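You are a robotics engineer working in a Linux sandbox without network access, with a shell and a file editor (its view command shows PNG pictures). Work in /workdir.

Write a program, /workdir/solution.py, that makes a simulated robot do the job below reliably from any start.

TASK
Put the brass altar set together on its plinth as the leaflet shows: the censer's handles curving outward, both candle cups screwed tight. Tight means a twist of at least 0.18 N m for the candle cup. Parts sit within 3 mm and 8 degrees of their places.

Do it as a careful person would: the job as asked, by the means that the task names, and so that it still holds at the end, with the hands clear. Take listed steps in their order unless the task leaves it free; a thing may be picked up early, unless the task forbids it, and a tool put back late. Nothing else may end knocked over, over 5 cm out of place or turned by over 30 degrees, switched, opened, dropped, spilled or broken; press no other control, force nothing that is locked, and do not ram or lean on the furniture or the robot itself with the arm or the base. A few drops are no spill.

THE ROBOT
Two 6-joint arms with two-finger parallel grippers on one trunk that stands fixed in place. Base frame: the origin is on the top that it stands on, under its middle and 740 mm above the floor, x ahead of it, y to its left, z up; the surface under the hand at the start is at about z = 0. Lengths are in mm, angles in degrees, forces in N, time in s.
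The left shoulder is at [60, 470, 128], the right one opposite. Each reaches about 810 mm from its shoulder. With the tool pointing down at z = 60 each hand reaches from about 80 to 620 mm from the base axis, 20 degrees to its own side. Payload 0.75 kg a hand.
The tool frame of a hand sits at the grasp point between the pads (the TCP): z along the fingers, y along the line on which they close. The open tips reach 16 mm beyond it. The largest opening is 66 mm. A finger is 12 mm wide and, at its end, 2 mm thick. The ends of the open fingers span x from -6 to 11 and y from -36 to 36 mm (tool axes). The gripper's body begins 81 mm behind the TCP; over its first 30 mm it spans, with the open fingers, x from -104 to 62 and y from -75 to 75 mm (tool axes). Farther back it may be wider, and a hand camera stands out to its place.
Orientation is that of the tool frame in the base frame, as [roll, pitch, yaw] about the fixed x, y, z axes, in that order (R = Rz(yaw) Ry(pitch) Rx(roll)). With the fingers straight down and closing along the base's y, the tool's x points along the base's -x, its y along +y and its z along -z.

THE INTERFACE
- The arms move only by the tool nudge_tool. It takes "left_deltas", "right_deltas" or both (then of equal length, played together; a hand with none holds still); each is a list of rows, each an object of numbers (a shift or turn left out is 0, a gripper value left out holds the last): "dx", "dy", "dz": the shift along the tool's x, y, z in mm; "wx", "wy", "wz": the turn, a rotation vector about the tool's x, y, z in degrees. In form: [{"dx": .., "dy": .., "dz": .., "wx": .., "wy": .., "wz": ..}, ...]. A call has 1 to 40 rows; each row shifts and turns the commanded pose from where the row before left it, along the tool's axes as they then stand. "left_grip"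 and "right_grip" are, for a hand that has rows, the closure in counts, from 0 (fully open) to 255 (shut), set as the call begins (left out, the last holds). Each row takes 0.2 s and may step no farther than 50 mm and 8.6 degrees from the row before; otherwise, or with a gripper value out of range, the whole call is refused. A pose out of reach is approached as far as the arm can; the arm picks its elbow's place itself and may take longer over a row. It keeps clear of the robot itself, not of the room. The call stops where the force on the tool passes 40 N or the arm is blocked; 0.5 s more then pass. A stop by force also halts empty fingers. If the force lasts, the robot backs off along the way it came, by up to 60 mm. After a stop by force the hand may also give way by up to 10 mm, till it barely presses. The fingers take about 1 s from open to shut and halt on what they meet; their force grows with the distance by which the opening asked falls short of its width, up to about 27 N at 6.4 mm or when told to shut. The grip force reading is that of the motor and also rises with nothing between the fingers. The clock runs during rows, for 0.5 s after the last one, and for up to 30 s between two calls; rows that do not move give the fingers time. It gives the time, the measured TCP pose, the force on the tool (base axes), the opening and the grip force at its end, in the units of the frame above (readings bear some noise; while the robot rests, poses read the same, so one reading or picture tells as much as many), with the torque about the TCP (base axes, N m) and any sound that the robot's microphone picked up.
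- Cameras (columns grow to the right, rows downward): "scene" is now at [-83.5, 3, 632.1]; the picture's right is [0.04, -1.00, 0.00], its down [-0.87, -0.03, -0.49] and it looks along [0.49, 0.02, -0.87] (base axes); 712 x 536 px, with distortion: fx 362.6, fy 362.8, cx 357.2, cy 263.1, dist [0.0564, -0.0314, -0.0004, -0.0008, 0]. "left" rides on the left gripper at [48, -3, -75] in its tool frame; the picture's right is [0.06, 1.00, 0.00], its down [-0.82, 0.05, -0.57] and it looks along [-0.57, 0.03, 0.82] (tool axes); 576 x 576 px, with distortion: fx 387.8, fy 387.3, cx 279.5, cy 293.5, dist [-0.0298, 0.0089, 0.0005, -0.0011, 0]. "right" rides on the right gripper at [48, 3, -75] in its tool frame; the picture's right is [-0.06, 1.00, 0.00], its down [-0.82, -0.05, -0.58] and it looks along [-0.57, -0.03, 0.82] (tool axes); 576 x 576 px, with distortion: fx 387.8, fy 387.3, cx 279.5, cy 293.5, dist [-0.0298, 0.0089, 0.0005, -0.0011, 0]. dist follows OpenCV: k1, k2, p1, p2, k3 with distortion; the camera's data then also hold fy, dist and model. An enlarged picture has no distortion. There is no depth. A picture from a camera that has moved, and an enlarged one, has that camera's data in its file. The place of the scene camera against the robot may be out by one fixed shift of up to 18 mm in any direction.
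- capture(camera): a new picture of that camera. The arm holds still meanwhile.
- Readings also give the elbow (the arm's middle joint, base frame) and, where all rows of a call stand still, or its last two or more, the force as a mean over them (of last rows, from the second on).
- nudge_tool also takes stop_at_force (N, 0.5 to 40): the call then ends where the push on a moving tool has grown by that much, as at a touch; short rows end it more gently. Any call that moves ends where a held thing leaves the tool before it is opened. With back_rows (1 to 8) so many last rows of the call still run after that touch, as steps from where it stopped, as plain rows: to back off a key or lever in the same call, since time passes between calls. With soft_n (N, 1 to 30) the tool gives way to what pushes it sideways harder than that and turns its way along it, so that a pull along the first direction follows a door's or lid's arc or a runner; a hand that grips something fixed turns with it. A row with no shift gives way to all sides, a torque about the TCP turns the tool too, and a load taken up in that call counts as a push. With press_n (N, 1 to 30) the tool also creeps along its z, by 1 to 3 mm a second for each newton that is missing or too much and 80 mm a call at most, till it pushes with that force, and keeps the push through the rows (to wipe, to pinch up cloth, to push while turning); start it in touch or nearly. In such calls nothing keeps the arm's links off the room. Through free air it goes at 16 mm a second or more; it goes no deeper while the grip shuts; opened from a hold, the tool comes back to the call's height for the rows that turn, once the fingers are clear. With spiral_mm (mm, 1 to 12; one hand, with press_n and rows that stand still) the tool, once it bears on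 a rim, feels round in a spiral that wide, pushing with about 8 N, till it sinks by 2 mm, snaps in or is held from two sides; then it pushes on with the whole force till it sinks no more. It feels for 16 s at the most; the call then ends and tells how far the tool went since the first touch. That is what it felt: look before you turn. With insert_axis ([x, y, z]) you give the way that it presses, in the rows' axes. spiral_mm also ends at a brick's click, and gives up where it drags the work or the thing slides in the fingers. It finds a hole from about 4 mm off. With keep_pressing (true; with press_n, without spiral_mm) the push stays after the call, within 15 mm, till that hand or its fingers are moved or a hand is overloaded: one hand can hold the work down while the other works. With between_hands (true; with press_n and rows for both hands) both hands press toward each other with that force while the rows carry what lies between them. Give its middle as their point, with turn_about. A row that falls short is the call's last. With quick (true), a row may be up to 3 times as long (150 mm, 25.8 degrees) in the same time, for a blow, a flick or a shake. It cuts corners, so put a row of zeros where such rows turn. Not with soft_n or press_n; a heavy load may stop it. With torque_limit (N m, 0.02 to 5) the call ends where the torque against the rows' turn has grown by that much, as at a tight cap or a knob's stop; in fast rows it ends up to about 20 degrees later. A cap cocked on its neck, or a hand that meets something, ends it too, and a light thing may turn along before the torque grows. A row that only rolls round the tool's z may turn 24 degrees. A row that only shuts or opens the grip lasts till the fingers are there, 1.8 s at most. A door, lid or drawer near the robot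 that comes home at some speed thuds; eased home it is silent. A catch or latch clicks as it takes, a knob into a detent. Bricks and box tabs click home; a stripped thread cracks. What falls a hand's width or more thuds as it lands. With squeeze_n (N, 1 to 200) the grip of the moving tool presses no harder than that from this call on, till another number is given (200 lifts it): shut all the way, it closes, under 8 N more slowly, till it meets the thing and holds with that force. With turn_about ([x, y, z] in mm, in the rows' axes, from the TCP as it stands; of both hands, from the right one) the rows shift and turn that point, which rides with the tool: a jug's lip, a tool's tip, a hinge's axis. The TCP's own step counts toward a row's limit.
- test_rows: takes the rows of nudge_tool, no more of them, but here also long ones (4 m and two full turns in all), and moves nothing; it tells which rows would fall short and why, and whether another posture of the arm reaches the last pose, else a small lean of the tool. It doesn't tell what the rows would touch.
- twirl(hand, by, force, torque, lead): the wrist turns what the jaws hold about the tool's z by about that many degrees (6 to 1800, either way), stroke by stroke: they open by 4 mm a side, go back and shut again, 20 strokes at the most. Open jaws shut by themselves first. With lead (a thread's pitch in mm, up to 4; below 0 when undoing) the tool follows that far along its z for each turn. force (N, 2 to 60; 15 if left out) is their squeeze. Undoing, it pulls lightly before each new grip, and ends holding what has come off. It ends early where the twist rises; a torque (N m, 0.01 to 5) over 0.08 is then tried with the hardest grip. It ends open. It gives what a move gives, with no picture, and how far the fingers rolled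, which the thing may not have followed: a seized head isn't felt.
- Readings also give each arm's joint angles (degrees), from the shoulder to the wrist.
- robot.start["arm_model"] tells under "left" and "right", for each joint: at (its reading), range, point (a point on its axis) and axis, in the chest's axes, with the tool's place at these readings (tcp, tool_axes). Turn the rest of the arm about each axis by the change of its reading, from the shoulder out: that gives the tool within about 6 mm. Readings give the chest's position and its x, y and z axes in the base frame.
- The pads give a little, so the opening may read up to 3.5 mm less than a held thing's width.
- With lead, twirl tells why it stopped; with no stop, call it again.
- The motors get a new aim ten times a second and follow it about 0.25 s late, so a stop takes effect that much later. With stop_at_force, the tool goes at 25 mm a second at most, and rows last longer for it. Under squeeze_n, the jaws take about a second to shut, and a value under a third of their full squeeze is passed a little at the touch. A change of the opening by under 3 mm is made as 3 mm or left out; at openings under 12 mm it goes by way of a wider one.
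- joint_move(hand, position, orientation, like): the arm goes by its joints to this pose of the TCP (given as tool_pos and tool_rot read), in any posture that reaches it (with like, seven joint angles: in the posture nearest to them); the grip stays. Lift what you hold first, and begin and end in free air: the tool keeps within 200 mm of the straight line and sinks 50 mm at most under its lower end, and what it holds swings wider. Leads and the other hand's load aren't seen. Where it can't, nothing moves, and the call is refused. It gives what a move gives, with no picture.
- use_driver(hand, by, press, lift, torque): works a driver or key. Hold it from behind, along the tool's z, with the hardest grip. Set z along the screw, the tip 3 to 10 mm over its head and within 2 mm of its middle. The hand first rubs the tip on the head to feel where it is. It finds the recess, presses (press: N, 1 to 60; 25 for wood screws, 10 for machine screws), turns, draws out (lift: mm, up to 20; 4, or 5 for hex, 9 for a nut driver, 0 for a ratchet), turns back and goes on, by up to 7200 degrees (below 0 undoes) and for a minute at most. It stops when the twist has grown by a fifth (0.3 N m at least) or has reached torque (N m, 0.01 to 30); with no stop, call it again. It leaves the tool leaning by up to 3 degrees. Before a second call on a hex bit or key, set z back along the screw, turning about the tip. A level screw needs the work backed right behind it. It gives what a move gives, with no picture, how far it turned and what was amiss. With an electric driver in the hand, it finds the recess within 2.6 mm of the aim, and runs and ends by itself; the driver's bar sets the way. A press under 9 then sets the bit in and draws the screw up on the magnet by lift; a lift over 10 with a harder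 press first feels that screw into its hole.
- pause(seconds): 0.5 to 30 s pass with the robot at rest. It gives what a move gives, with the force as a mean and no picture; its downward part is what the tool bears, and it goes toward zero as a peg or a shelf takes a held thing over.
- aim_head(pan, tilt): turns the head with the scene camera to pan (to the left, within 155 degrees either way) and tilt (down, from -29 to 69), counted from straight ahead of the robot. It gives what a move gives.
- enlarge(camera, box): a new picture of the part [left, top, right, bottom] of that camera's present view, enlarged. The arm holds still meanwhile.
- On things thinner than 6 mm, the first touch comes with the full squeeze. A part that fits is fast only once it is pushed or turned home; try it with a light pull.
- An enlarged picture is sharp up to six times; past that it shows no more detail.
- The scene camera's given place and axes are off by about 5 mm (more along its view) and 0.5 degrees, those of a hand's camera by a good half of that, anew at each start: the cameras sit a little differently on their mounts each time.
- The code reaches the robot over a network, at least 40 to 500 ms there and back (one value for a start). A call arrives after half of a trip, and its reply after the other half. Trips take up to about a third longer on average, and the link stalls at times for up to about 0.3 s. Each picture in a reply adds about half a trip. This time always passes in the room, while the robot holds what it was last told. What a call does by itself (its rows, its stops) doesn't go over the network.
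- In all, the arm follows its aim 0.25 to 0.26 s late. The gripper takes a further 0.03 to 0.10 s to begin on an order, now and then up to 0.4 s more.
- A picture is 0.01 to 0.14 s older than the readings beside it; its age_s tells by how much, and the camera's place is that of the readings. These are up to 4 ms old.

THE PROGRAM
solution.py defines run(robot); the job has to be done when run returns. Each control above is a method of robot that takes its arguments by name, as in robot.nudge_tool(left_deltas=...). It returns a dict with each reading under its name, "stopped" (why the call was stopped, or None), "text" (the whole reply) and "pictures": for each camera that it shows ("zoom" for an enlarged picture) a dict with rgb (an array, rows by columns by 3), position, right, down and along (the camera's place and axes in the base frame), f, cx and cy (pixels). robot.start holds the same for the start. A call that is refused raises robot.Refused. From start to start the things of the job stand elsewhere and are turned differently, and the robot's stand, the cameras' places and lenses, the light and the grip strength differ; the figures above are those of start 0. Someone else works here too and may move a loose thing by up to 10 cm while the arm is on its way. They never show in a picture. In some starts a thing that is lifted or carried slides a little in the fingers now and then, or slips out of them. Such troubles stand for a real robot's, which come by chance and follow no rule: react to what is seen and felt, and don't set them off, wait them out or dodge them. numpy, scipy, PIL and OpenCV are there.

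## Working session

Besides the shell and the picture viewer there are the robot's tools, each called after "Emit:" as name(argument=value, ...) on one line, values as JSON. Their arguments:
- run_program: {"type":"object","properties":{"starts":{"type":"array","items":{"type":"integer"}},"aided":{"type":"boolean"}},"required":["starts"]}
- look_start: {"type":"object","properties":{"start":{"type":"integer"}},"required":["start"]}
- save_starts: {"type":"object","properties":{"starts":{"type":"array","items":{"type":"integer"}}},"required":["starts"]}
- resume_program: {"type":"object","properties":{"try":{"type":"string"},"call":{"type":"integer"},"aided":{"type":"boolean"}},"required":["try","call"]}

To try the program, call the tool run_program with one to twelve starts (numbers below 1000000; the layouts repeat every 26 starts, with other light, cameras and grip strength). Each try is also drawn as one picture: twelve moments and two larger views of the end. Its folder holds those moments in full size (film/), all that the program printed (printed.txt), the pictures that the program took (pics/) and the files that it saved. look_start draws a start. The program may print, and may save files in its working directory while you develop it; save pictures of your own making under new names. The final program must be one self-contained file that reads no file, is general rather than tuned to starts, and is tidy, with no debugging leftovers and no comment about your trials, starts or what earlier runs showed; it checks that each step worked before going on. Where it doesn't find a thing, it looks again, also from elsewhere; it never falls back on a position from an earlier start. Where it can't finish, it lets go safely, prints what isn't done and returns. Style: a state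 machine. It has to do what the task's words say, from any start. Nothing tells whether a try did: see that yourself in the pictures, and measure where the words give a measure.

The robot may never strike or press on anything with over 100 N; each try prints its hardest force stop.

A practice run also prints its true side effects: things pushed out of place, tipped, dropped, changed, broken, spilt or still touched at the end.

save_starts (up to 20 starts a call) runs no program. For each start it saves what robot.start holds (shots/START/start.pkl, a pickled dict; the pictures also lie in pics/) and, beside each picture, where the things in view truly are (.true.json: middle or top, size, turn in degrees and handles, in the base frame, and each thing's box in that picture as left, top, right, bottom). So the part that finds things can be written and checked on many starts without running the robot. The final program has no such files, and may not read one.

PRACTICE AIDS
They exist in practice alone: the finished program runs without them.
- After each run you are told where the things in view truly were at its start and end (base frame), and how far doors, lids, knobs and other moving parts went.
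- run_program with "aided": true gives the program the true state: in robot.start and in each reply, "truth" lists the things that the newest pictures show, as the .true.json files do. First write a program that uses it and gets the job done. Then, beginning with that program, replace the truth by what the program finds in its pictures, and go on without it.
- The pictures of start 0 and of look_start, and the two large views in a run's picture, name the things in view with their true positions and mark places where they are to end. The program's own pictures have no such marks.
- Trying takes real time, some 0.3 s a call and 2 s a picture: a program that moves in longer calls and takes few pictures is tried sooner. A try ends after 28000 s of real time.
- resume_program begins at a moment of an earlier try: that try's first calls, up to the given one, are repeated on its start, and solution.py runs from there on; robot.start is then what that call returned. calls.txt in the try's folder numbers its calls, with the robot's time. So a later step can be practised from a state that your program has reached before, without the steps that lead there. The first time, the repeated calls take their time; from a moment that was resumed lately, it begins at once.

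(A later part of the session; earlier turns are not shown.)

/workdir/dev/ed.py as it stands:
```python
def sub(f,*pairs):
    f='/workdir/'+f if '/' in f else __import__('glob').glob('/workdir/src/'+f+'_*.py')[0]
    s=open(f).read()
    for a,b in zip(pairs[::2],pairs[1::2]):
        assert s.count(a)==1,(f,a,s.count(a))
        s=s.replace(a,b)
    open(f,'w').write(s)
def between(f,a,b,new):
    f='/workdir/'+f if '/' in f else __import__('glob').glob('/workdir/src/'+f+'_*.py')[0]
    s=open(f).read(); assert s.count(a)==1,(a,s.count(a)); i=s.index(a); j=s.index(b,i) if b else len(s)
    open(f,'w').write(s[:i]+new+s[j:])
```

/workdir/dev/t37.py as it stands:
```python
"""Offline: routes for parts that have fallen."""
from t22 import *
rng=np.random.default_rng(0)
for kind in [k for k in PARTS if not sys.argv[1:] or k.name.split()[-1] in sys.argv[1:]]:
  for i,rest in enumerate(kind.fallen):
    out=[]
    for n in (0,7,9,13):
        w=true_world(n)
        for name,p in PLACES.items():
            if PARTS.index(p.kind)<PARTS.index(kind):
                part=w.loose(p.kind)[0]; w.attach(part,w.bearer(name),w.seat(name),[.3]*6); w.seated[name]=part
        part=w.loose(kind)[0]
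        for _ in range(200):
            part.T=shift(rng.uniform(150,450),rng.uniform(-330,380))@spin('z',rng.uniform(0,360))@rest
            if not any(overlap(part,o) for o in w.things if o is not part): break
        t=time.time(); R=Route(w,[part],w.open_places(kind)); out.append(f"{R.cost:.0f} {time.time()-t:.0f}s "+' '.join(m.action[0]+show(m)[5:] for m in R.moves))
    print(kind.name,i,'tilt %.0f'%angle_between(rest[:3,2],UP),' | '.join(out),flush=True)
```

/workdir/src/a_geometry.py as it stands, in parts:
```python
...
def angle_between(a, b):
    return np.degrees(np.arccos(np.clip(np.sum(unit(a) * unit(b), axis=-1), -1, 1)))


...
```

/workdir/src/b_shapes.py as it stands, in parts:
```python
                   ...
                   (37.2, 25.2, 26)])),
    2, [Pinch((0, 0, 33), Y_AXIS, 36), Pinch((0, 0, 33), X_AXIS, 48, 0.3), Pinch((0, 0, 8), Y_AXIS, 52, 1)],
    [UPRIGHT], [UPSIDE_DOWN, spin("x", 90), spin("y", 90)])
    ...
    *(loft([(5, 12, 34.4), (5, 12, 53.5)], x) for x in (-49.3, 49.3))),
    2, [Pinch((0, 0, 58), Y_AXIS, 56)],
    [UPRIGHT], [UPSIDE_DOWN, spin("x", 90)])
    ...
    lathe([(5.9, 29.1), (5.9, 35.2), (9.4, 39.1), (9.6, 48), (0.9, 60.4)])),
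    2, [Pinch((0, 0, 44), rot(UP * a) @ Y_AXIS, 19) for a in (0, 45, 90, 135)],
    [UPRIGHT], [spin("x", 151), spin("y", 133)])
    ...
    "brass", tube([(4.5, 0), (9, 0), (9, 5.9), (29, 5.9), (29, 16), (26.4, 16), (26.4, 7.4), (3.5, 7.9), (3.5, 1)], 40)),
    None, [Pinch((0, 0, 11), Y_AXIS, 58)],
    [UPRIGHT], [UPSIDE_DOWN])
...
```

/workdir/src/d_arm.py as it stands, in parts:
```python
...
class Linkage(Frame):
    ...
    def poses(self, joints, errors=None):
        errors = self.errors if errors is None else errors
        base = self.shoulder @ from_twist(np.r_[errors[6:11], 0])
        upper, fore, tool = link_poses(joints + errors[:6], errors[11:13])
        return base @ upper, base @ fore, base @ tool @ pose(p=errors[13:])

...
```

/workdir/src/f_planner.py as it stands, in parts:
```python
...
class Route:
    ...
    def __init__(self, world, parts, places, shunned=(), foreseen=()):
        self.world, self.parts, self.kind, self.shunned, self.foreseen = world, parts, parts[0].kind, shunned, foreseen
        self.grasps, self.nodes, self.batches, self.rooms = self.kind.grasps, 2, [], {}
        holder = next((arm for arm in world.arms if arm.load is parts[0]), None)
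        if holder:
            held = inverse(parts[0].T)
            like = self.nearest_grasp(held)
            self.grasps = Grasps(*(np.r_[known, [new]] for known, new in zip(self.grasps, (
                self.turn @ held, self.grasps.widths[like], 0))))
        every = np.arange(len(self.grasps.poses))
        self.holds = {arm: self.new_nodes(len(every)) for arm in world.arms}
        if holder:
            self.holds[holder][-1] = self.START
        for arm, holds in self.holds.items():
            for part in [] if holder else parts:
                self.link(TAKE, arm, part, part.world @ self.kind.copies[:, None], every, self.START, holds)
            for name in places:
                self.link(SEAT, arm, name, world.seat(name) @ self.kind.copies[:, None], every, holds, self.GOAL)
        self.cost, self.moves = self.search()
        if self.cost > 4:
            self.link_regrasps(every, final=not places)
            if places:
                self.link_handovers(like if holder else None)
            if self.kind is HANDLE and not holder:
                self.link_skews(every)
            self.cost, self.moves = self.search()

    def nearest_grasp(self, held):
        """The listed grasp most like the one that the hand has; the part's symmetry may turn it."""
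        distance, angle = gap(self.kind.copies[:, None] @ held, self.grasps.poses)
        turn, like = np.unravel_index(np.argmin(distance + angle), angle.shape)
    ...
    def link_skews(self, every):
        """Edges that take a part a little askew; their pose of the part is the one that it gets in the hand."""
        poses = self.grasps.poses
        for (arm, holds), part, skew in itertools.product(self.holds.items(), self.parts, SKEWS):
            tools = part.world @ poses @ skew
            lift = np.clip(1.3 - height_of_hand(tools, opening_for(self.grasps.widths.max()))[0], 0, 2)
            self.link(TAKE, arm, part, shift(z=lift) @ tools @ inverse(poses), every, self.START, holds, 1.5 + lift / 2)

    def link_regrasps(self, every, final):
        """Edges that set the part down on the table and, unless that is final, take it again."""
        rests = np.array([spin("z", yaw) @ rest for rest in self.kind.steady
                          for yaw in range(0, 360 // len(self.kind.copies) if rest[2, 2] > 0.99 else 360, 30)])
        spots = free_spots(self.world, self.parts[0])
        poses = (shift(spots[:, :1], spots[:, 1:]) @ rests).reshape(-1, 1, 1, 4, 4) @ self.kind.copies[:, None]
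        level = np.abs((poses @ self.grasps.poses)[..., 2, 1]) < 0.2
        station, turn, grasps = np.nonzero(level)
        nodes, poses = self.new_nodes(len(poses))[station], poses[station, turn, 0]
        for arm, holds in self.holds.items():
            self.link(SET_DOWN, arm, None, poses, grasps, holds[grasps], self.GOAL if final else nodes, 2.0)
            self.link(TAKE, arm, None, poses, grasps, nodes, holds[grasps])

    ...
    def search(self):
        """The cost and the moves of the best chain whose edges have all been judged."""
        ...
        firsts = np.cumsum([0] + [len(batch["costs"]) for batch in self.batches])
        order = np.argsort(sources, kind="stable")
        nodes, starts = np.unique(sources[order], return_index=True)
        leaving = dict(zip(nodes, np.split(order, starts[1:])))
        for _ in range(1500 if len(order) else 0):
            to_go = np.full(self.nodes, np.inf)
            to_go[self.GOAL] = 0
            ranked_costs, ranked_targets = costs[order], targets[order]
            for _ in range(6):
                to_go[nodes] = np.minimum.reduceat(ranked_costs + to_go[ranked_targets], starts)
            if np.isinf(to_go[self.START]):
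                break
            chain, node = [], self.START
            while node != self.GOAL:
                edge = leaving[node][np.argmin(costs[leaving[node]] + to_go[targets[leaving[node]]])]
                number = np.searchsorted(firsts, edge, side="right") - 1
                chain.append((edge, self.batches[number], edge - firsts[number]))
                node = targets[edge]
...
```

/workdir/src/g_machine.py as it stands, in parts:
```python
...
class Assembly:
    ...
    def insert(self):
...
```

```bash
cd /workdir; cat src/c_*.py | sed -n 1,473p
```

```text
from b_shapes import *


# ---------------------------------------------------------------- frames and how well they are known

class Frame:
    """A pose relative to a parent frame."""

    size = 6

    def __init__(self, T, parent=None):
        self.T, self.parent = T, parent

    def move(self, step):
        self.T = self.T @ from_twist(step)

    def levers(self):
        """The twists of the frame that a unit step in each of its unknowns brings about."""
        return np.eye(6)

    def chain(self):
        return [self] + (self.parent.chain() if self.parent else [])

    @property
    def world(self):
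        return self.parent.world @ self.T if self.parent else self.T


class Body(Frame):
    """A frame with a shape."""

    def __init__(self, mesh, T, parent=None):
        super().__init__(T, parent)
        self.mesh = mesh

    @property
    def middle(self):
        return apply(self.world, self.mesh.middle)


class Belief:
    """The joint uncertainty of all frames that pictures can correct."""

    def __init__(self):
        self.slots, self.covariance = {}, np.zeros((0, 0))

    def reset(self, frame, sigma, axes=None):
        """Starts the frame's uncertainty anew."""
        if frame not in self.slots:
            self.slots[frame] = np.arange(frame.size) + len(self.covariance)
            self.covariance = np.pad(self.covariance, (0, frame.size))
        slot = self.slots[frame]
        self.covariance[slot, :] = self.covariance[:, slot] = 0
        self.loosen(frame, sigma, axes)

    def loosen(self, frame, sigma, axes=None):
        """Adds uncertainty: mm along and degrees about the axes of a pose in the world, or the frame's own."""
        spread = np.diag(np.asarray(sigma, float))
        if axes is not None:
            T = inverse(frame.world) @ axes
            R, swept = T[:3, :3], np.radians(np.cross(T[:3, 3], T[:3, :3].T)).T
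            spread = np.block([[R, swept], [np.zeros((3, 3)), R]]) @ spread
        self.covariance[np.ix_(self.slots[frame], self.slots[frame])] += spread @ spread.T

    def fade(self, frame, keep, sigma):
        """Keeps only a share of what is known of a frame that wanders about its parent."""
        frame.T = from_twist(to_twist(frame.T) * keep)
        self.covariance[self.slots[frame], :] *= keep
        self.covariance[:, self.slots[frame]] *= keep
        self.loosen(frame, np.sqrt(1 - keep ** 2) * np.asarray(sigma))

    def forget(self, frame):
        kept = np.setdiff1d(np.arange(len(self.covariance)), self.slots.pop(frame))
        self.covariance = self.covariance[np.ix_(kept, kept)]
        self.slots = {other: np.searchsorted(kept, slot) for other, slot in self.slots.items()}

    def move(self, step):
        for frame, slot in self.slots.items():
            frame.move(step[slot])

    def save(self):
        return dict(self.slots), self.covariance.copy(), [dict(vars(frame)) for frame in self.slots]

    def restore(self, saved):
        self.slots, self.covariance = dict(saved[0]), saved[1].copy()
        for frame, state in zip(self.slots, saved[2]):
            vars(frame).update(state)

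    def levers(self, body, camera, points, slopes):
        """How the unknowns move points of a body, relative to a camera, along the given directions."""
        J = np.zeros((len(points), len(self.covariance)))
        carrying, viewing = body.chain(), camera.chain()
        for frame in set(carrying) ^ set(viewing):
            if frame in self.slots:
                T = frame.world
                turning = np.radians(np.cross(points - T[:3, 3], slopes))
                J[:, self.slots[frame]] = np.c_[slopes @ T[:3, :3], turning @ T[:3, :3]] @ frame.levers()
                J[:, self.slots[frame]] *= 1 if frame in carrying else -1
        return J

    def doubt(self, body, other):
        """How far a body may be from where it is taken to be, relative to another frame."""
        J = self.levers(body, other, np.tile(body.middle, (3, 1)), np.eye(3))
        return np.sqrt(np.linalg.eigvalsh(J @ self.covariance @ J.T)[-1])


# ---------------------------------------------------------------- pictures

TABLE = np.array([(-130, -680), (730, 680)])


def on_table(points, border=0):
    """Which points lie over the part of the table on which things can be."""
    return np.all((points[..., :2] > TABLE[0] + border) & (points[..., :2] < TABLE[1] - border), axis=-1)


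def camera_pose(picture):
    axes = np.array([picture["right"], picture["down"], picture["along"]], float).T
    return pose(orthonormal(axes), picture["position"])


def lens_matrix(picture):
    return np.array([[picture["f"], 0, picture["cx"]], [0, picture.get("fy", picture["f"]), picture["cy"]], [0, 0, 1.0]])


class View:
    """An undistorted picture, the camera that took it and the frame from which it was taken."""

    def __init__(self, picture, camera):
        K = lens_matrix(picture)
        self.camera = self.frame = camera
        self.focal, self.centre = K.diagonal()[:2], K[:2, 2]
        rgb = np.ascontiguousarray(picture["rgb"], np.uint8)
        self.size = np.array(rgb.shape[1::-1])
        if picture.get("dist") is not None:
            maps = cv2.initUndistortRectifyMap(K, np.asarray(picture["dist"], float), None, K,
                                               rgb.shape[1::-1], cv2.CV_32FC1)
            rgb = cv2.remap(rgb, *maps, cv2.INTER_CUBIC, borderMode=cv2.BORDER_REPLICATE)
        self.rgb = cv2.GaussianBlur(rgb.astype(np.float32), (0, 0), 0.6)

    def pixels(self, points):
        """Pixels of points given in the camera's frame."""
        return points[..., :2] / np.maximum(points[..., 2:], 1.0) * self.focal + self.centre

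    def project(self, points):
        return self.pixels(apply(inverse(self.frame.world), points))

    def scale(self, point):
        """Pixels to the millimetre at a point."""
        return self.focal[0] / max(apply(inverse(self.frame.world), point)[2], 1.0)

    def rays(self, pixels):
        flat = (np.asarray(pixels, float) - self.centre) / self.focal
        return np.concatenate([flat, np.ones(flat.shape[:-1] + (1,))], axis=-1)

    def on_level(self, pixels, z):
        """Where the lines of sight through the pixels reach the height z."""
        T = self.frame.world
        d = self.rays(pixels) @ T[:3, :3].T
        return T[:3, 3] + d * (z - T[2, 3]) / np.minimum(d[..., 2:], -1e-3)

    def holds(self, pixels, border=0):
        return np.all((pixels >= border) & (pixels <= self.size - 1 - border), axis=-1)

    def shows(self, body):
        """Whether a fair part of a body, or a large patch of it, lies in the picture."""
        points = apply(inverse(self.frame.world) @ body.world, body.mesh.sparse)
        share = np.mean(self.holds(self.pixels(points)) & (points[:, 2] > 20))
        return share > min(0.5, (25 / body.mesh.radius) ** 2)

    def sample(self, pixels):
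        return cv2.remap(self.rgb, pixels.astype(np.float32), None, cv2.INTER_LINEAR, borderMode=cv2.BORDER_REPLICATE)

    @cached_property
    def tones(self):
        """For each material a map from -1 to 1 of how much a pixel looks like it."""
        logs = np.log(np.maximum(self.rgb, 0) + 12)
        red, yellow = logs[..., 0] - logs[..., 1], logs[..., 1] - logs[..., 2]
        columns, rows = np.mgrid[4:self.size[0]:8, 4:self.size[1]:8].reshape(2, -1)
        table = on_table(self.on_level(np.c_[columns, rows], 0)) & (red + yellow < -0.2)[rows, columns]
        if table.sum() > 100:
            red = red - np.median(red[rows, columns][table]) - 0.21
            yellow = yellow - np.median(yellow[rows, columns][table]) - 0.17
        brass = (yellow - 0.6 * red - 0.27) / 0.12
        glare = (self.rgb[..., :2].min(2) - 225) / 30
        maps = {"brass": np.maximum(brass, np.minimum(glare, 0.4)),
                "red wood": np.minimum(red - 0.17, red - yellow - 0.12) / 0.1,
                "light wood": np.minimum(np.minimum(red - 0.08, yellow - 0.12), 0.15 - np.abs(yellow - red - 0.03)) / 0.06,
                "grey": (0.22 - np.abs(red + yellow - 0.11)) / 0.1,
                "paper": np.minimum((0.3 - np.abs(red + yellow - 0.11)) / 0.1, logs.mean(2) * 3 - 12.5)}
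        return {material: np.clip(tone, -1, 1) for material, tone in maps.items()}

    def cast(self, bodies, pixels):
        """For each pixel the index of the nearest body (-1 for none) and its depth."""
        rays = self.rays(pixels).astype(np.float32)
        nearness, index = np.full(len(rays), 1e-6, np.float32), np.full(len(rays), -1)
        to_camera = inverse(self.frame.world)
        for k, body in enumerate(bodies):
            vertices = apply(to_camera @ body.world, body.mesh.vertices)
            if vertices[:, 2].max() < 1:
                continue
            outline = self.pixels(vertices)
            near = np.flatnonzero(np.all((pixels >= outline.min(0)) & (pixels <= outline.max(0)), axis=1))
            if not len(near):
                continue
            a, b, c = vertices[body.mesh.faces.T]
            planes = np.array([np.cross(b, c), np.cross(c, a), np.cross(a, b)])
            volume = np.sum(planes[0] * a, axis=1)
            front = volume < -1e-3
            if not front.any():
                continue
            planes = (planes[:, front] / volume[front, None]).astype(np.float32)
            u, v, w = planes @ rays[near].T
            found = ((u + v + w) * (np.minimum(np.minimum(u, v), w) >= 0)).max(0)
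            nearer = found > nearness[near]
            nearness[near[nearer]], index[near[nearer]] = found[nearer], k
        return index, 1 / nearness

    def paint(self, canvas, mesh, T, value, zoom=1.0, corner=(0, 0)):
        """Fills the silhouette of a mesh on a canvas that shows the picture, zoomed, from a corner on."""
        T = inverse(self.frame.world) @ T
        vertices = apply(T, mesh.vertices)
        front = np.sum((mesh.normals @ T[:3, :3].T) * vertices[mesh.faces[:, 0]], axis=1) < 0
        faces = mesh.faces[front & (vertices[mesh.faces, 2].min(1) > 10)]
        pixels = (self.pixels(vertices) + 0.5) * zoom - 0.5 - corner
        for triangle in np.round(np.clip(pixels, -3e4, 3e4) * 8).astype(np.int32)[faces]:
            cv2.fillConvexPoly(canvas, triangle, value, cv2.LINE_8, 3)

    def hiding(self, body, bodies):
        """The bodies that may cover the given one or be taken for it."""
        eye = self.frame.world[:3, 3]
        distance = np.linalg.norm(body.middle - eye)
        return [other for other in bodies if other is not body and (
            other.mesh.material == body.mesh.material
            or other.mesh.material in ("black", "brass") and np.linalg.norm(other.middle - eye) < distance + 20)]


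class Camera(Frame):
    """The frame of one of the robot's cameras, and its pictures."""

    def __init__(self, robot, name, T, parent):
        super().__init__(T, parent)
        self.robot, self.name = robot, name
        lens = robot.start["pictures"][name]
        self.matrix, self.distortion = lens_matrix(lens), np.asarray(lens.get("dist", np.zeros(5)), float)
        self.resolution = np.array(lens["rgb"].shape[1::-1])

    def view(self):
        return View(self.robot.capture(camera=self.name)["pictures"][self.name], self)

    def closeup(self, point, radius):
        """An enlarged view of what lies within a radius of a point."""
        seen = np.maximum(apply(inverse(self.world), point), (-np.inf, -np.inf, 1.0))
        flat = np.clip(seen / seen[2], -1.2, 1.2)
        middle = cv2.projectPoints(flat[None], np.zeros(3), np.zeros(3), self.matrix, self.distortion)[0].ravel()
        half = np.clip(radius * self.matrix[0, 0] * np.linalg.norm(flat) / seen[2], 48, self.resolution.min() / 2 - 1)
        middle = np.clip(middle, half, self.resolution - half)
        box = [int(v) for v in np.r_[middle - half, middle + half]]
        return View(self.robot.enlarge(camera=self.name, box=box)["pictures"]["zoom"], self)


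class Evidence:
    """A view's tone of one material, zoomed, and without an opinion where certain bodies are."""

    def __init__(self, view, material, hiding, zoom):
        self.view, self.zoom = view, zoom
        self.tone = cv2.resize(view.tones[material], None, fx=zoom, fy=zoom, interpolation=cv2.INTER_AREA)
        hidden = np.zeros(self.tone.shape, np.uint8)
        for body in hiding:
            view.paint(hidden, body.mesh, body.world, 1, zoom)
        self.tone[cv2.dilate(hidden, np.ones((3, 3))) > 0] = 0

    def blobs(self, least):
        """The pixels, in the view, of each patch on the table that is larger than so many square millimetres."""
        count, labels = cv2.connectedComponents((self.tone > 0.45).astype(np.uint8))
        blobs = []
        for label in np.flatnonzero(np.bincount(labels.ravel())[1:] > 5) + 1:
            pixels = (np.argwhere(labels == label)[:, ::-1] + 0.5) / self.zoom - 0.5
            point = self.view.on_level(pixels.mean(0), 20)
            if on_table(point) and len(pixels) > least * (self.view.scale(point) * self.zoom) ** 2:
                blobs.append(pixels)
        return sorted(blobs, key=len, reverse=True)

    def match(self, mesh, T, window):
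        """Slides a silhouette about by up to so many pixels: its best score, 2 at most, and its offset there."""
        window = int(window * self.zoom) + 1
        pixels = self.view.project(apply(T, mesh.vertices)) * self.zoom
        low, high = (np.clip(p, -window, np.array(self.tone.shape[::-1]) + window).astype(int)
                     for p in (pixels.min(0), pixels.max(0)))
        corner, size = low - 5, high - low + 11
        inside = np.zeros(size[::-1], np.uint8)
        self.view.paint(inside, mesh, T, 1, self.zoom, corner)
        if not inside.any():
            return 0.0, np.zeros(2)
        ring = cv2.dilate(inside, np.ones((7, 7))) - inside
        template = (inside / inside.sum() - ring / max(ring.sum(), 1)).astype(np.float32)
        patch = cv2.warpAffine(self.tone, np.c_[np.eye(2), window - corner], tuple(map(int, size + 2 * window)))
        _, score, _, best = cv2.minMaxLoc(cv2.matchTemplate(patch, template, cv2.TM_CCORR))
        return score, (np.array(best) - window) / self.zoom


# ---------------------------------------------------------------- fitting shapes to pictures

# The mix of the logarithms of red, green and blue by which a material stands out from the others.
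STANDS_OUT = {"brass": (0, 1, -1), "red wood": (1, -1, 0), "light wood": (1, 0, -1), "paper": (1, 0, -0.5),
              "black": (-0.3, -0.25, -0.25)}
# Rounded, varnished edges mirror the table, which blurs the outline by so many millimetres.
OUTLINE_BLUR = {"red wood": 0.6, "light wood": 0.4}
Marks = namedtuple("Marks", "view body points normals targets weights outline found")


def edge_samples(view, body, bodies, spacing=5.0):
    """Visible points on a body's edges, their normals in the picture, and which of them are outline."""
    mesh = body.mesh
    T = inverse(view.frame.world) @ body.world
    vertices = apply(T, mesh.vertices)
    front = (np.sum((mesh.normals @ T[:3, :3].T) * vertices[mesh.faces[:, 0]], axis=1) < 0)[mesh.sides]
    drawn = (front[:, 0] != front[:, 1]) | (mesh.creased & front.all(1))
    edges = mesh.edges[drawn & (vertices[mesh.edges, 2].min(1) > 15)]
    ends = view.pixels(vertices[edges])
    lengths = np.linalg.norm(ends[:, 1] - ends[:, 0], axis=1)
    total = np.cumsum(lengths)
    places = np.arange(spacing / 2, lengths.sum(), max(spacing, lengths.sum() / 1200))
    k = np.searchsorted(total, places)
    along = 1 - (total[k] - places) / lengths[k]
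    a, b = vertices[edges[k].T]
    points = a + (b - a) * (along * a[:, 2] / (along * a[:, 2] + (1 - along) * b[:, 2]))[:, None]
    normals = unit(ends[k, 1] - ends[k, 0])[:, ::-1] * (1, -1)
    inside = view.holds(view.pixels(points), 5)
    points, normals = points[inside], normals[inside]
    pixels = view.pixels(points)
    index, depth = view.cast(bodies, np.vstack([pixels, pixels + 1.5 * normals, pixels - 1.5 * normals]))
    index, depth = index.reshape(3, -1), depth.reshape(3, -1)
    alike = np.array([other.mesh.material in (mesh.material, "black") for other in bodies] + [False])[index[1:]]
    mine = index[1:] == bodies.index(body)
    covered = (~mine & (depth[1:] < points[:, 2] - 4)).any(0)
    visible = (depth[0] > points[:, 2] - 0.7) & mine.any(0) & ~covered
    normals = np.where((alike[0] & ~alike[1])[:, None], -normals, normals)
    return apply(inverse(T), points[visible]), normals[visible], (alike[0] != alike[1])[visible]


def agreed_offsets(strength, offsets, normals, reach):
    """The offsets along the normals that come from the one shift which lays most edges on steps."""
    line = np.linspace(-reach, reach, 2 * int(min(2 * reach, 12)) + 1)
    shifts = np.stack(np.meshgrid(line, line), axis=-1).reshape(-1, 2)
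    columns = np.clip(np.round((normals @ shifts.T - offsets[0]) * 2), 0, len(offsets) - 1).astype(int)
    scores = np.take_along_axis(strength, columns, axis=1).sum(0)
    return normals @ shifts[np.argmax(scores * (1 - 0.15 * np.sum(shifts ** 2, axis=1) / reach ** 2))]


def find_edges(view, body, samples, reach):
    """Looks along the normals of a body's edges for the matching steps in the picture."""
    points, normals, outline = samples
    if not len(points):
        return None
    material, scale = body.mesh.material, view.scale(apply(body.world, points.mean(0)))
    pixels = view.project(apply(body.world, points))
    steps = np.arange(-np.ceil(reach) - 4, np.ceil(reach) + 4.1, 0.5)
    line = pixels[:, None] + normals[:, None] * steps[:, None]
    tangent = (normals[:, ::-1] * (1, -1))[:, None]
    colours = sum(view.sample(line + tangent * t) for t in (-1.5, 0, 1.5)) / 3
    logs = np.log(colours + 12)
    ratio = logs @ np.array(STANDS_OUT[material], np.float32)
    drop = (ratio[:, :-6] - ratio[:, 6:]) / 0.22
    change = np.linalg.norm(logs[:, :-4] - logs[:, 4:], axis=2)[:, 1:-1] / 0.22
    strength = np.maximum(np.where(outline[:, None], drop, change), 0)
    offsets = steps[3:-3]
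    blur = 0.4 ** 2 + (scale * np.where(outline, OUTLINE_BLUR.get(material, 0.15), 0.15)) ** 2
    trust = np.where(outline, 1.0, 0.4) / blur
    apart = offsets - agreed_offsets(np.sqrt(strength) * np.sqrt(trust[:, None]), offsets, normals, reach)[:, None]
    peak = np.zeros(strength.shape, bool)
    peak[:, 1:-1] = (strength[:, 1:-1] >= strength[:, :-2]) & (strength[:, 1:-1] > strength[:, 2:])
    window = np.where(outline, np.maximum(0.7 * reach, 4 * np.sqrt(blur)), 2.0)[:, None]
    score = np.tanh(strength / 1.5) * np.exp(-0.5 * (apart / window) ** 2) * peak * (np.abs(apart) <= window)
    best, rows = score.argmax(1), np.arange(len(points))
    found = (score[rows, best] > 0) & (strength[rows, best] > 0.55)

    # The edge lies where the colour changes fastest; a parabola gives the fraction of a pixel.
    patch = colours[rows[:, None], np.clip(best[:, None] + 3 + np.arange(-5, 6), 0, len(steps) - 1)]
    slope = np.einsum("nkc,nc->nk", patch[:, 2:] - patch[:, :-2], unit(patch[:, 8] - patch[:, 2]))
    top = slope[:, 2:-2].argmax(1) + 2
    before, middle, after = (slope[rows, top + d] for d in (-1, 0, 1))
    fraction = np.clip(0.5 * (before - after) / np.minimum(before - 2 * middle + after, -1e-6), -1, 1)
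    offset = offsets[best] + 0.5 * (top - 4 + fraction)

    # Neighbouring points share their errors, so the outline and the inner edges count as a limited number of them.
    weights = found * np.tanh(strength[rows, best] / 1.5) * (outline | (reach < 10 and material != "black"))
    weights *= trust / (1 + np.where(outline, weights[outline].sum(), weights[~outline].sum()) / 30)
    return Marks(view, body, points, normals, pixels + normals * offset[:, None], weights, outline, found)


def misses(marks):
    """How far, in pixels, each edge point lies from the step that was found for it."""
    return np.sum((marks.view.project(apply(marks.body.world, marks.points)) - marks.targets) * marks.normals, axis=1)


class Fit:
    """Corrects a belief until the edges of bodies match the views: each sighting is a view and a body."""

    def __init__(self, belief, sightings, bodies, reach=None):
        self.belief = belief
        self.prior = np.linalg.inv(belief.covariance)
        self.moved = np.zeros(len(self.prior))
        reach = reach or self.align(sightings, bodies)
        for reach in [r for r in (30, 20, 12, 7, 4, 3, 2.5) if r <= reach]:
            marks = (find_edges(view, body, edge_samples(view, body, bodies), reach) for view, body in sightings)
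            self.marks = [m for m in marks if m]
            for tolerance in (reach, reach * 0.6, reach * 0.45):
                information = self.adjust(tolerance)

        # A correction that is far larger than expected may be a mistake, so later pictures are left free to undo it.
        self.surprise = np.sqrt(self.moved @ self.prior @ self.moved)
        suspicion = 0.5 - 8 / max(self.surprise, 4) ** 2
        belief.covariance = np.linalg.inv(information) + suspicion * np.outer(self.moved, self.moved)

    def move(self, step):
        self.belief.move(step)
        self.moved += step

    def levers(self, view, body, points, directions):
        """How many pixels the unknowns move points of a body along directions in the picture."""
        camera, points = view.frame.world, apply(body.world, points)
        seen = apply(inverse(camera), points)
        slopes = directions * view.focal / np.maximum(seen[:, 2:], 20)
        slopes = np.c_[slopes, -np.sum(slopes * seen[:, :2], axis=1) / np.maximum(seen[:, 2], 20)]
        return self.belief.levers(body, view.frame, points, slopes @ camera[:3, :3].T)

    def align(self, sightings, bodies):
        """Slides uncertain bodies onto their colours, and tells how far their edges may still be out."""
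        covariance = self.belief.covariance.copy()

        def spread(view, body, point):
            J = self.levers(view, body, np.array([point, point]), np.eye(2))
            return J, J @ covariance @ J.T

        for view, body in sightings:
            J, S = spread(view, body, body.mesh.middle)
            window = 3.5 * np.sqrt(np.linalg.eigvalsh(S)[-1])
            if window > 10 and body.mesh.material in view.tones:
                size = body.mesh.radius * view.scale(body.middle)
                evidence = Evidence(view, body.mesh.material, view.hiding(body, bodies), min(1.0, 60 / size))
                score, offset = evidence.match(body.mesh, body.world, min(window, 200))
                if score > 0.4:
                    gain = covariance @ J.T @ np.linalg.inv(S + np.eye(2) * (1.5 + 0.02 * size) ** 2)
                    self.move(gain @ offset)
                    covariance -= gain @ J @ covariance
        variances = [np.trace(spread(view, body, corner)[1]) for view, body in sightings
                     for corner in (body.mesh.low, body.mesh.high)]
        return max(7, 3 * np.sqrt(max(variances, default=0)))

    def adjust(self, tolerance):
        """One robust least-squares step."""
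        information, pull = self.prior.copy(), self.prior @ self.moved
        for marks in self.marks:
            J = self.levers(marks.view, marks.body, marks.points, marks.normals)
            used = np.flatnonzero(J.any(0))
            J, miss = J[:, used], misses(marks)
            weights = marks.weights / (1 + (miss / tolerance) ** 2) ** 2
            information[np.ix_(used, used)] += J.T @ (J * weights[:, None])
            pull[used] += J.T @ (miss * weights)
        self.move(-np.linalg.solve(information, pull))
        return information

    def agreement(self, body=None, view=None, outline=True):
        """The share of outline points, or of inner ones, that the pictures bear out, and how many there are."""
        hits = count = 0
        for marks in self.marks:
            if body in (None, marks.body) and view in (None, marks.view):
                blur = OUTLINE_BLUR.get(marks.body.mesh.material, 0.15) * marks.view.scale(marks.body.middle)
                chosen = marks.outline == outline
                hits += np.sum(chosen & marks.found & (np.abs(misses(marks)) < 1 + 2 * blur))
                count += np.sum(chosen)
        return hits / max(count, 1), count
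```

```bash
cd /workdir/dev; python - <<'E'
from ed import *
sub('b','Pinch((0, 0, 8), Y_AXIS, 52, 1)]','Pinch((0, 0, 8), Y_AXIS, 52, 0.9)]',
 '2, [Pinch((0, 0, 58), Y_AXIS, 56)],','''2, [Pinch((0, 0, 58), Y_AXIS, 56), Pinch((0, 0, 6), X_AXIS, 36, 0.5, 4), Pinch((0, 8, 5), X_AXIS, 36, 0.8, 4),
        Pinch((0, -8, 5), X_AXIS, 36, 0.8, 4)],''',
 'for a in (0, 45, 90, 135)],','for a in (0, 45, 90, 135)] + [Pinch((0, 0, 2), Y_AXIS, 49, 0.5, 3)],',
 'None, [Pinch((0, 0, 11), Y_AXIS, 58)],','None, [Pinch((0, 0, 11), Y_AXIS, 58), Pinch((0, 0, 2), Y_AXIS, 18, 0.5, 3)],')
sub('f','''            self.link_regrasps(every, final=not places)
''','''            self.link_regrasps(every, self.kind.steady, final=not places)
''','''                self.link_skews(every)
            self.cost, self.moves = self.search()
''','''                self.link_skews(every)
            self.cost, self.moves = self.search()
        if self.cost > 12 and self.kind.fallen:
            self.link_regrasps(every, self.kind.fallen, final=False)
            self.cost, self.moves = self.search()
''','def link_regrasps(self, every, final):','def link_regrasps(self, every, rests, final):','''for rest in self.kind.steady
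                          for yaw in range(0, 360 // len(self.kind.copies) if rest[2, 2] > 0.99 else 360, 30)])''','''for rest in rests
                          for yaw in range(0, 360 // len(self.kind.copies) if abs(rest[2, 2]) > 0.99 else 360, 30)])''','for _ in range(6):\n                to_go','for _ in range(8):\n                to_go')
E
python - <<'E'
from t22 import *
for k in PARTS:
    t=time.time(); g=k.grasps; h=k.handovers
    print(k.name,len(g.poses),None if h is None else len(h.gives),'%.1fs'%(time.time()-t))
    for w,c in sorted(set(zip(g.widths,g.costs))):
        m=(g.widths==w)&(g.costs==c); print('   ',w,c,sorted(set(np.round(angle_between(g.poses[m][:,:3,2],-UP)).astype(int).tolist())), 0 if h is None else np.isin(h.gives,np.flatnonzero(m)).sum())
E
time python t37.py 2>&1 | cut -c1-260
```

```text
candlestick foot 92 None 0.3s
    6 0.0 [0, 10, 20, 30, 40, 50, 60, 70, 80, 90, 100, 110, 120] 0
    6 0.1 [0, 10, 20, 30, 40, 50, 60, 70, 80, 90, 100, 110] 0
censer stand 138 528 0.6s
    36 0.0 [0, 10, 20, 30, 40, 50, 60, 70, 80] 0
    48 0.3 [0, 10, 20, 30, 40, 50, 60, 70, 80] 0
    52 0.9 [0, 10, 20, 30, 40, 50, 60, 70, 80, 90, 100, 110, 120, 130, 140, 150, 160, 170, 180] 528
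censer bowl 165 1300 0.9s
    36 0.5 [110, 120, 130, 140, 150, 160, 170, 180] 404
    36 0.8 [100, 110, 120, 130, 140, 150, 160, 170, 180] 896
    56 0.0 [0, 10, 20, 30, 40, 50, 60, 70, 80, 90, 100, 110, 120, 130, 140, 150, 160, 170, 180] 0
censer lid 186 308 0.7s
    19 0.0 [0, 10, 20, 30, 40, 50, 60, 70, 80, 90, 100, 110] 0
    49 0.5 [130, 140, 150, 160, 170, 180] 308
censer handle 258 264 0.3s
    9.0 1.5 [30, 40, 50, 60, 70, 80, 90, 100, 110, 120, 130, 140, 150, 160, 170, 180] 0
    10.8 1.5 [69, 76, 83, 90, 97, 104, 111] 0
    11.5 0.0 [40, 50, 60, 70, 80, 90, 100, 110, 120, 130, 140, 150, 160, 170, 180] 264
    11.5 1.0 [70, 80, 90, 100, 110, 120, 130, 140, 150, 160, 170, 180] 0
    12.0 0.0 [0, 10, 20, 30, 40, 50, 60, 70, 80, 90, 100, 110, 120, 130, 140, 150, 160, 170, 180] 0
candlestick stem 72 324 0.3s
    25.3 0 [0, 10, 20, 30, 40, 50, 60, 70, 80, 90, 100, 110, 120, 130, 140, 150, 160, 170, 180] 324
drip dish 81 596 0.4s
    18 0.5 [150, 160, 170, 180] 124
    58 0.0 [0, 10, 20, 30, 40, 50, 60, 70, 80, 90, 100, 110, 120, 130, 140, 150, 160, 170, 180] 472
candle cup 72 360 0.3s
    26.6 0 [0, 10, 20, 30, 40, 50, 60, 70, 80, 90, 100, 110, 120, 130, 140, 150, 160, 170, 180] 360
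candlestick foot 0 tilt 90 3 0s tr30 sr60 | 3 0s tr40 sr50 | 3 0s tl40 sl50 | 4 0s tl20 sl70
candlestick foot 1 tilt 105 5 1s tl5 sl10 tl40 sl50 | 5 0s tl35 sl70 | 4 0s tl35 sl70 | 7 0s tr5 sr10 tr50 sr40
censer stand 0 tilt 180 6 2s tr10 or107 rl60 sl10 | 8 1s tr40 or95 rl45 sl0 | 9 1s tl10 ol107 rr42 sr30 tl0 sl0 | 6 1s tr10 or107 rl60 sl10
censer stand 1 tilt 90 6 1s tl30 sl60 tl0 sl0 | inf 1s  | 4 0s tl30 sl60 | 6 1s tl10 sl10 tl40 sl50
censer stand 2 tilt 90 6 1s tl50 sl40 tl0 sl0 | 6 1s tl30 sl60 tl0 sl0 | 5 1s tl40 sl50 tl0 sl0 | 9 1s tl0 ol45 rr46 sr10 tl20 sl20
censer bowl 0 tilt 180 5 2s tr20 or92 rl66 sl10 | 6 1s tr20 or92 rl66 sl10 | 8 1s tl10 ol101 rr69 sr0 tl10 sl10 | 5 1s tr10 or101 rl69 sl0
censer bowl 1 tilt 90 8 1s tl20 ol50 rr60 sr0 tl10 sl10 | 5 1s tr20 or50 rl60 sl0 | 5 1s tr20 or50 rl61 sl10 | 8 1s tl20 ol50 rr61 sr10 tl0 sl0
censer lid 0 tilt 151 9 1s tl31 ol107 rr60 sr10 tl10 sl10 | 9 0s tl31 ol107 rr51 sr20 tl0 sl0 | 8 0s tr56 or86 rl42 sl20 | 8 0s tr56 or85 rl45 sl0
censer lid 1 tilt 133 5 0s tr3 or85 rl46 sl10 | 5 0s tr3 or85 rl45 sl0 | 6 1s tr17 or97 rl51 sl20 | 6 0s tr37 or107 rl60 sl10
candlestick stem 0 tilt 94 3 0s tl34 sl60 | 3 0s tr44 sr50 | inf 2s  | 3 0s tr44 sr50
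drip dish 0 tilt 180 6 2s tl10 ol107 rr51 sr20 | 6 5s tr10 or107 rl69 sl0 | 6 2s tr10 or107 rl69 sl0 | 6 2s tr10 or107 rl69 sl0
candle cup 0 tilt 180 6 2s tr10 or107 rl60 sl10 | 6 4s tr10 or107 rl60 sl10 | 6 1s tl10 ol107 rr42 sr30 | 6 2s tr10 or107 rl60 sl10
candle cup 1 tilt 90 5 1s tr10 or55 rl45 sl0 | 3 0s tl40 sl50 | 3 0s tl40 sl50 | 3 0s tr40 sr50
real	0m52.115s
user	1m10.304s
sys	0m0.997s
```

```bash
cd /workdir; cat dev/stub.py; ls runs/020_start65/snap | head -50 | tr '\n' ' '; sed -n 180,187p runs/020_start65/calls.txt | cut -c1-150; cat dev/sh.py
```

```text
import sys; sys.path.insert(0,'/workdir/dev')
import dbg
def run(robot): dbg.run(robot)
0000_begin.pkl 0012_survey.pkl 0029_calibrate.pkl 0031_calibrate.pkl 0033_calibrate.pkl 0035_calibrate.pkl 0038_calibrate.pkl 0040_calibrate.pkl 0042_survey.pkl 0045_choose.pkl 0045_reach.pkl 0049_grasp.pkl 0060_carry.pkl 0060_decide.pkl 0061_align.pkl 0075_insert.pkl 0081_release.pkl 0086_choose.pkl 0086_reach.pkl 0092_grasp.pkl 0102_carry.pkl 0102_decide.pkl 0103_align.pkl 0116_insert.pkl 0123_release.pkl 0128_choose.pkl 0128_reach.pkl 0134_grasp.pkl 0143_carry.pkl 0143_decide.pkl 0145_align.pkl 0154_insert.pkl 0159_release.pkl 0164_choose.pkl 0164_reach.pkl 0169_grasp.pkl 0178_carry.pkl 0178_decide.pkl 0179_recover.pkl 0179_survey.pkl 0184_choose.pkl 0184_search.pkl 0188_survey.pkl 0190_choose.pkl 0190_search.pkl 0193_survey.pkl 0195_choose.pkl 0195_search.pkl 0198_survey.pkl 0200_choose.pkl 180 331.7 s joint_move
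181 340.3 s nudge_tool
182 341.8 s aim_head
183 342.2 s capture
184 343.1 s enlarge
185 346.1 s aim_head
186 346.5 s capture
187 347.2 s enlarge
from u import *
import glob
run=sorted(glob.glob('/workdir/runs/'+sys.argv[1]+'*'))[0]; ims=[]
for a in sys.argv[2:]:
    f=run+'/dbg/%03d_%s.jpg'%(int(a.split('_')[0]),a.split('_')[1] if '_' in a else '0'); ims.append(cv2.imread(f)[...,::-1])
sheet(ims,'/tmp/x.png',min(3,len(ims)),640 if len(ims)>2 else 800,.9)
```

```bash
cd /workdir; cat > solution.py <<'E'
import sys; sys.path.insert(0,'/workdir/dev')
import dbg
def run(robot): dbg.run(robot,limit=5,snap='020*65/snap/0184_choose.pkl')
E
```

```text
(no output)
```

Emit:
resume_program(try="020_start65", call=184)

```text
start 65: the program ran to its end; ended at 767 s after 223 calls; force stops 0; side effects: none; picture: runs/021_start65/film.png
truly, at the start (base frame, mm): altar plinth middle [357.0, 159.0, 15.0], turned -93.0 degrees; censer stand middle [244.0, 242.0, 19.0], turned 101.0 degrees; censer bowl middle [204.0, 58.0, 36.0], turned 49.0 degrees; censer lid middle [497.0, 436.0, 31.0], turned 15.0 degrees; censer handle middle [410.0, -65.0, 6.0], turned -107.0 degrees; candlestick foot middle [247.0, 427.0, 55.0], turned -87.0 degrees; candlestick stem middle [464.0, 223.0, 28.0], turned -75.0 degrees; drip dish middle [81.0, 203.0, 8.0], turned 78.0 degrees; censer handle middle [301.0, -219.0, 6.0], turned 41.0 degrees; candlestick foot middle [435.0, -299.0, 55.0], turned 80.0 degrees; candlestick stem middle [310.0, -86.0, 28.0], turned -15.0 degrees; drip dish middle [124.0, -70.0, 8.0], turned -85.0 degrees; candle cup middle [154.0, 268.0, 13.0], turned 105.0 degrees; candle cup middle [26.0, -83.0, 13.0], turned -178.0 degrees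; handle block middle [415.0, -130.0, 12.0], turned -90.0 degrees; altar set leaflet middle [602.0, 135.0, 133.0], turned -89.0 degrees
truly, at the end (base frame, mm): altar plinth middle [358.0, 159.0, 15.0], turned -93.0 degrees; censer stand middle [357.0, 159.0, 43.0], turned -93.0 degrees; censer bowl middle [231.0, 78.0, 28.0], turned -76.0 degrees; censer lid middle [497.0, 436.0, 31.0], turned 15.0 degrees; censer handle middle [410.0, -65.0, 6.0], turned -107.0 degrees; candlestick foot middle [365.0, 294.0, 79.0], turned -93.0 degrees; candlestick stem middle [464.0, 223.0, 28.0], turned -75.0 degrees; drip dish middle [81.0, 203.0, 8.0], turned 78.0 degrees; censer handle middle [301.0, -219.0, 6.0], turned 41.0 degrees; candlestick foot middle [350.0, 25.0, 79.0], turned 87.0 degrees; candlestick stem middle [310.0, -86.0, 28.0], turned -15.0 degrees; drip dish middle [124.0, -70.0, 8.0], turned -85.0 degrees; candle cup middle [154.0, 268.0, 13.0], turned 105.0 degrees; candle cup middle [26.0, -83.0, 13.0], turned -178.0 degrees; handle block middle [415.0, -130.0, 12.0], turned -90.0 degrees
!198:hand_over:the right arm was stopped: stopped in row 8 (right hand): the held thi; 204:search; 211:search; 219:search; 227:search; 233:search; 242:search; 251:search; 260:search; 268:search; 276:search; 284:search; 292:search; 298:search; 306:search; 314:search; 320:search; 329:search; 338:search; 347:search; 355:search; 363:search; 371:search; 379:search; 385:search; 393:search; 401:search
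Not done: bowl, lid, first handle, second handle, first stem, second stem, first dish, second dish, first cup, second cup
```

```bash
cd /workdir; sed -n 1,60p runs/021_start65/trace.txt | cut -c1-200; cd dev; python sh.py 021 1_0 1_1 2 3 4
```

```text
[184 0s 0r] choose 
[184 0s 2r] reach take:r20 offe:r50 rece:l60 seat:l0 bowl
   look 1 s5.2 bowl:52/57 
[188 354s 10r] grasp 
      push [1.7 1.2 -2.6] miss [-1.1 -0.1 0.7] F [-6.9 -19.0 -1.9]
      push [0.8 0.8 -2.6] miss [-0.2 -0.7 0.8] F [-5.8 -18.7 -0.7]
      push [-0.0 1.4 -2.7] miss [-0.3 -1.0 0.9] F [-4.3 -19.6 1.2]
      push [0.1 1.7 -2.8] miss [-0.2 -0.5 1.9] F [-3.4 -15.8 1.4]
      shut 35.8 of 36 force 30.4
   look 2 s2.8 bowl:98 
[198 370s 21r] decide 
[198 370s 22r] hand_over offe:r49 rece:l60 seat:l0 bowl
Trouble in 'hand_over': the right arm was stopped: stopped in row 8 (right hand): the held thing left the tool; the commanded pose is now the measured one
[199 376s 26r] recover 
   forget bowl [209.1 95.2 139.2]
[199 376s 26r] survey 
   look 3 s0.9 plinth:83 foot:51 foot:65 stand:80 
   found nothing at [222.8 73.4 20.0] n573
[204 385s 34r] choose 
[204 385s 34r] search 
   forget lid [500.7 436.7 30.3]
   found nothing at [224.3 72.0 20.0] n715
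   found lid q0.83 [500.5 434.7 30.2] tilt 0
[208 390s 42r] survey 
   look 4 s0.7 plinth:82 foot:51 foot:62 stand:86 
   found nothing at [222.8 73.7 20.0] n570
[211 396s 47r] choose 
[211 396s 47r] search 
   found nothing at [227.0 75.8 20.0] n955
   found nothing at [274.1 60.4 20.0] n317
   found nothing at [259.7 94.5 20.0] n155
[216 401s 59r] survey 
   look 5 s0.5 plinth:83 foot:53 foot:62 stand:86 
   found nothing at [222.8 74.1 20.0] n573
[219 410s 64r] choose 
[219 410s 64r] search 
   found nothing at [223.8 74.8 20.0] n622
   found nothing at [268.0 62.3 20.0] n117
   found nothing at [256.1 87.6 20.0] n81
[224 414s 75r] survey 
   look 6 s0.5 plinth:80 foot:60 foot:55 stand:93 
   found nothing at [222.9 73.6 20.0] n565
[227 422s 80r] choose 
[227 422s 80r] search 
   found nothing at [221.1 76.5 20.0] n809
[230 427s 84r] survey 
   look 7 s0.5 plinth:80 foot:62 foot:51 stand:93 
   found nothing at [222.8 73.8 20.0] n568
[233 431s 89r] choose 
[233 431s 89r] search 
   found nothing at [244.8 85.7 20.0] n8917
   found nothing at [223.0 73.8 20.0] n567
[238 439s 99r] survey 
   look 8 s0.5 plinth:81 foot:62 foot:62 stand:80 
   found nothing at [222.9 73.7 20.0] n570
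[242 450s 106r] choose 
[242 450s 106r] search 
   forget lid [259.5 53.2 26.8]
   found nothing at [251.1 62.1 20.0] n4335
   found nothing at [223.0 73.8 20.0] n569
```

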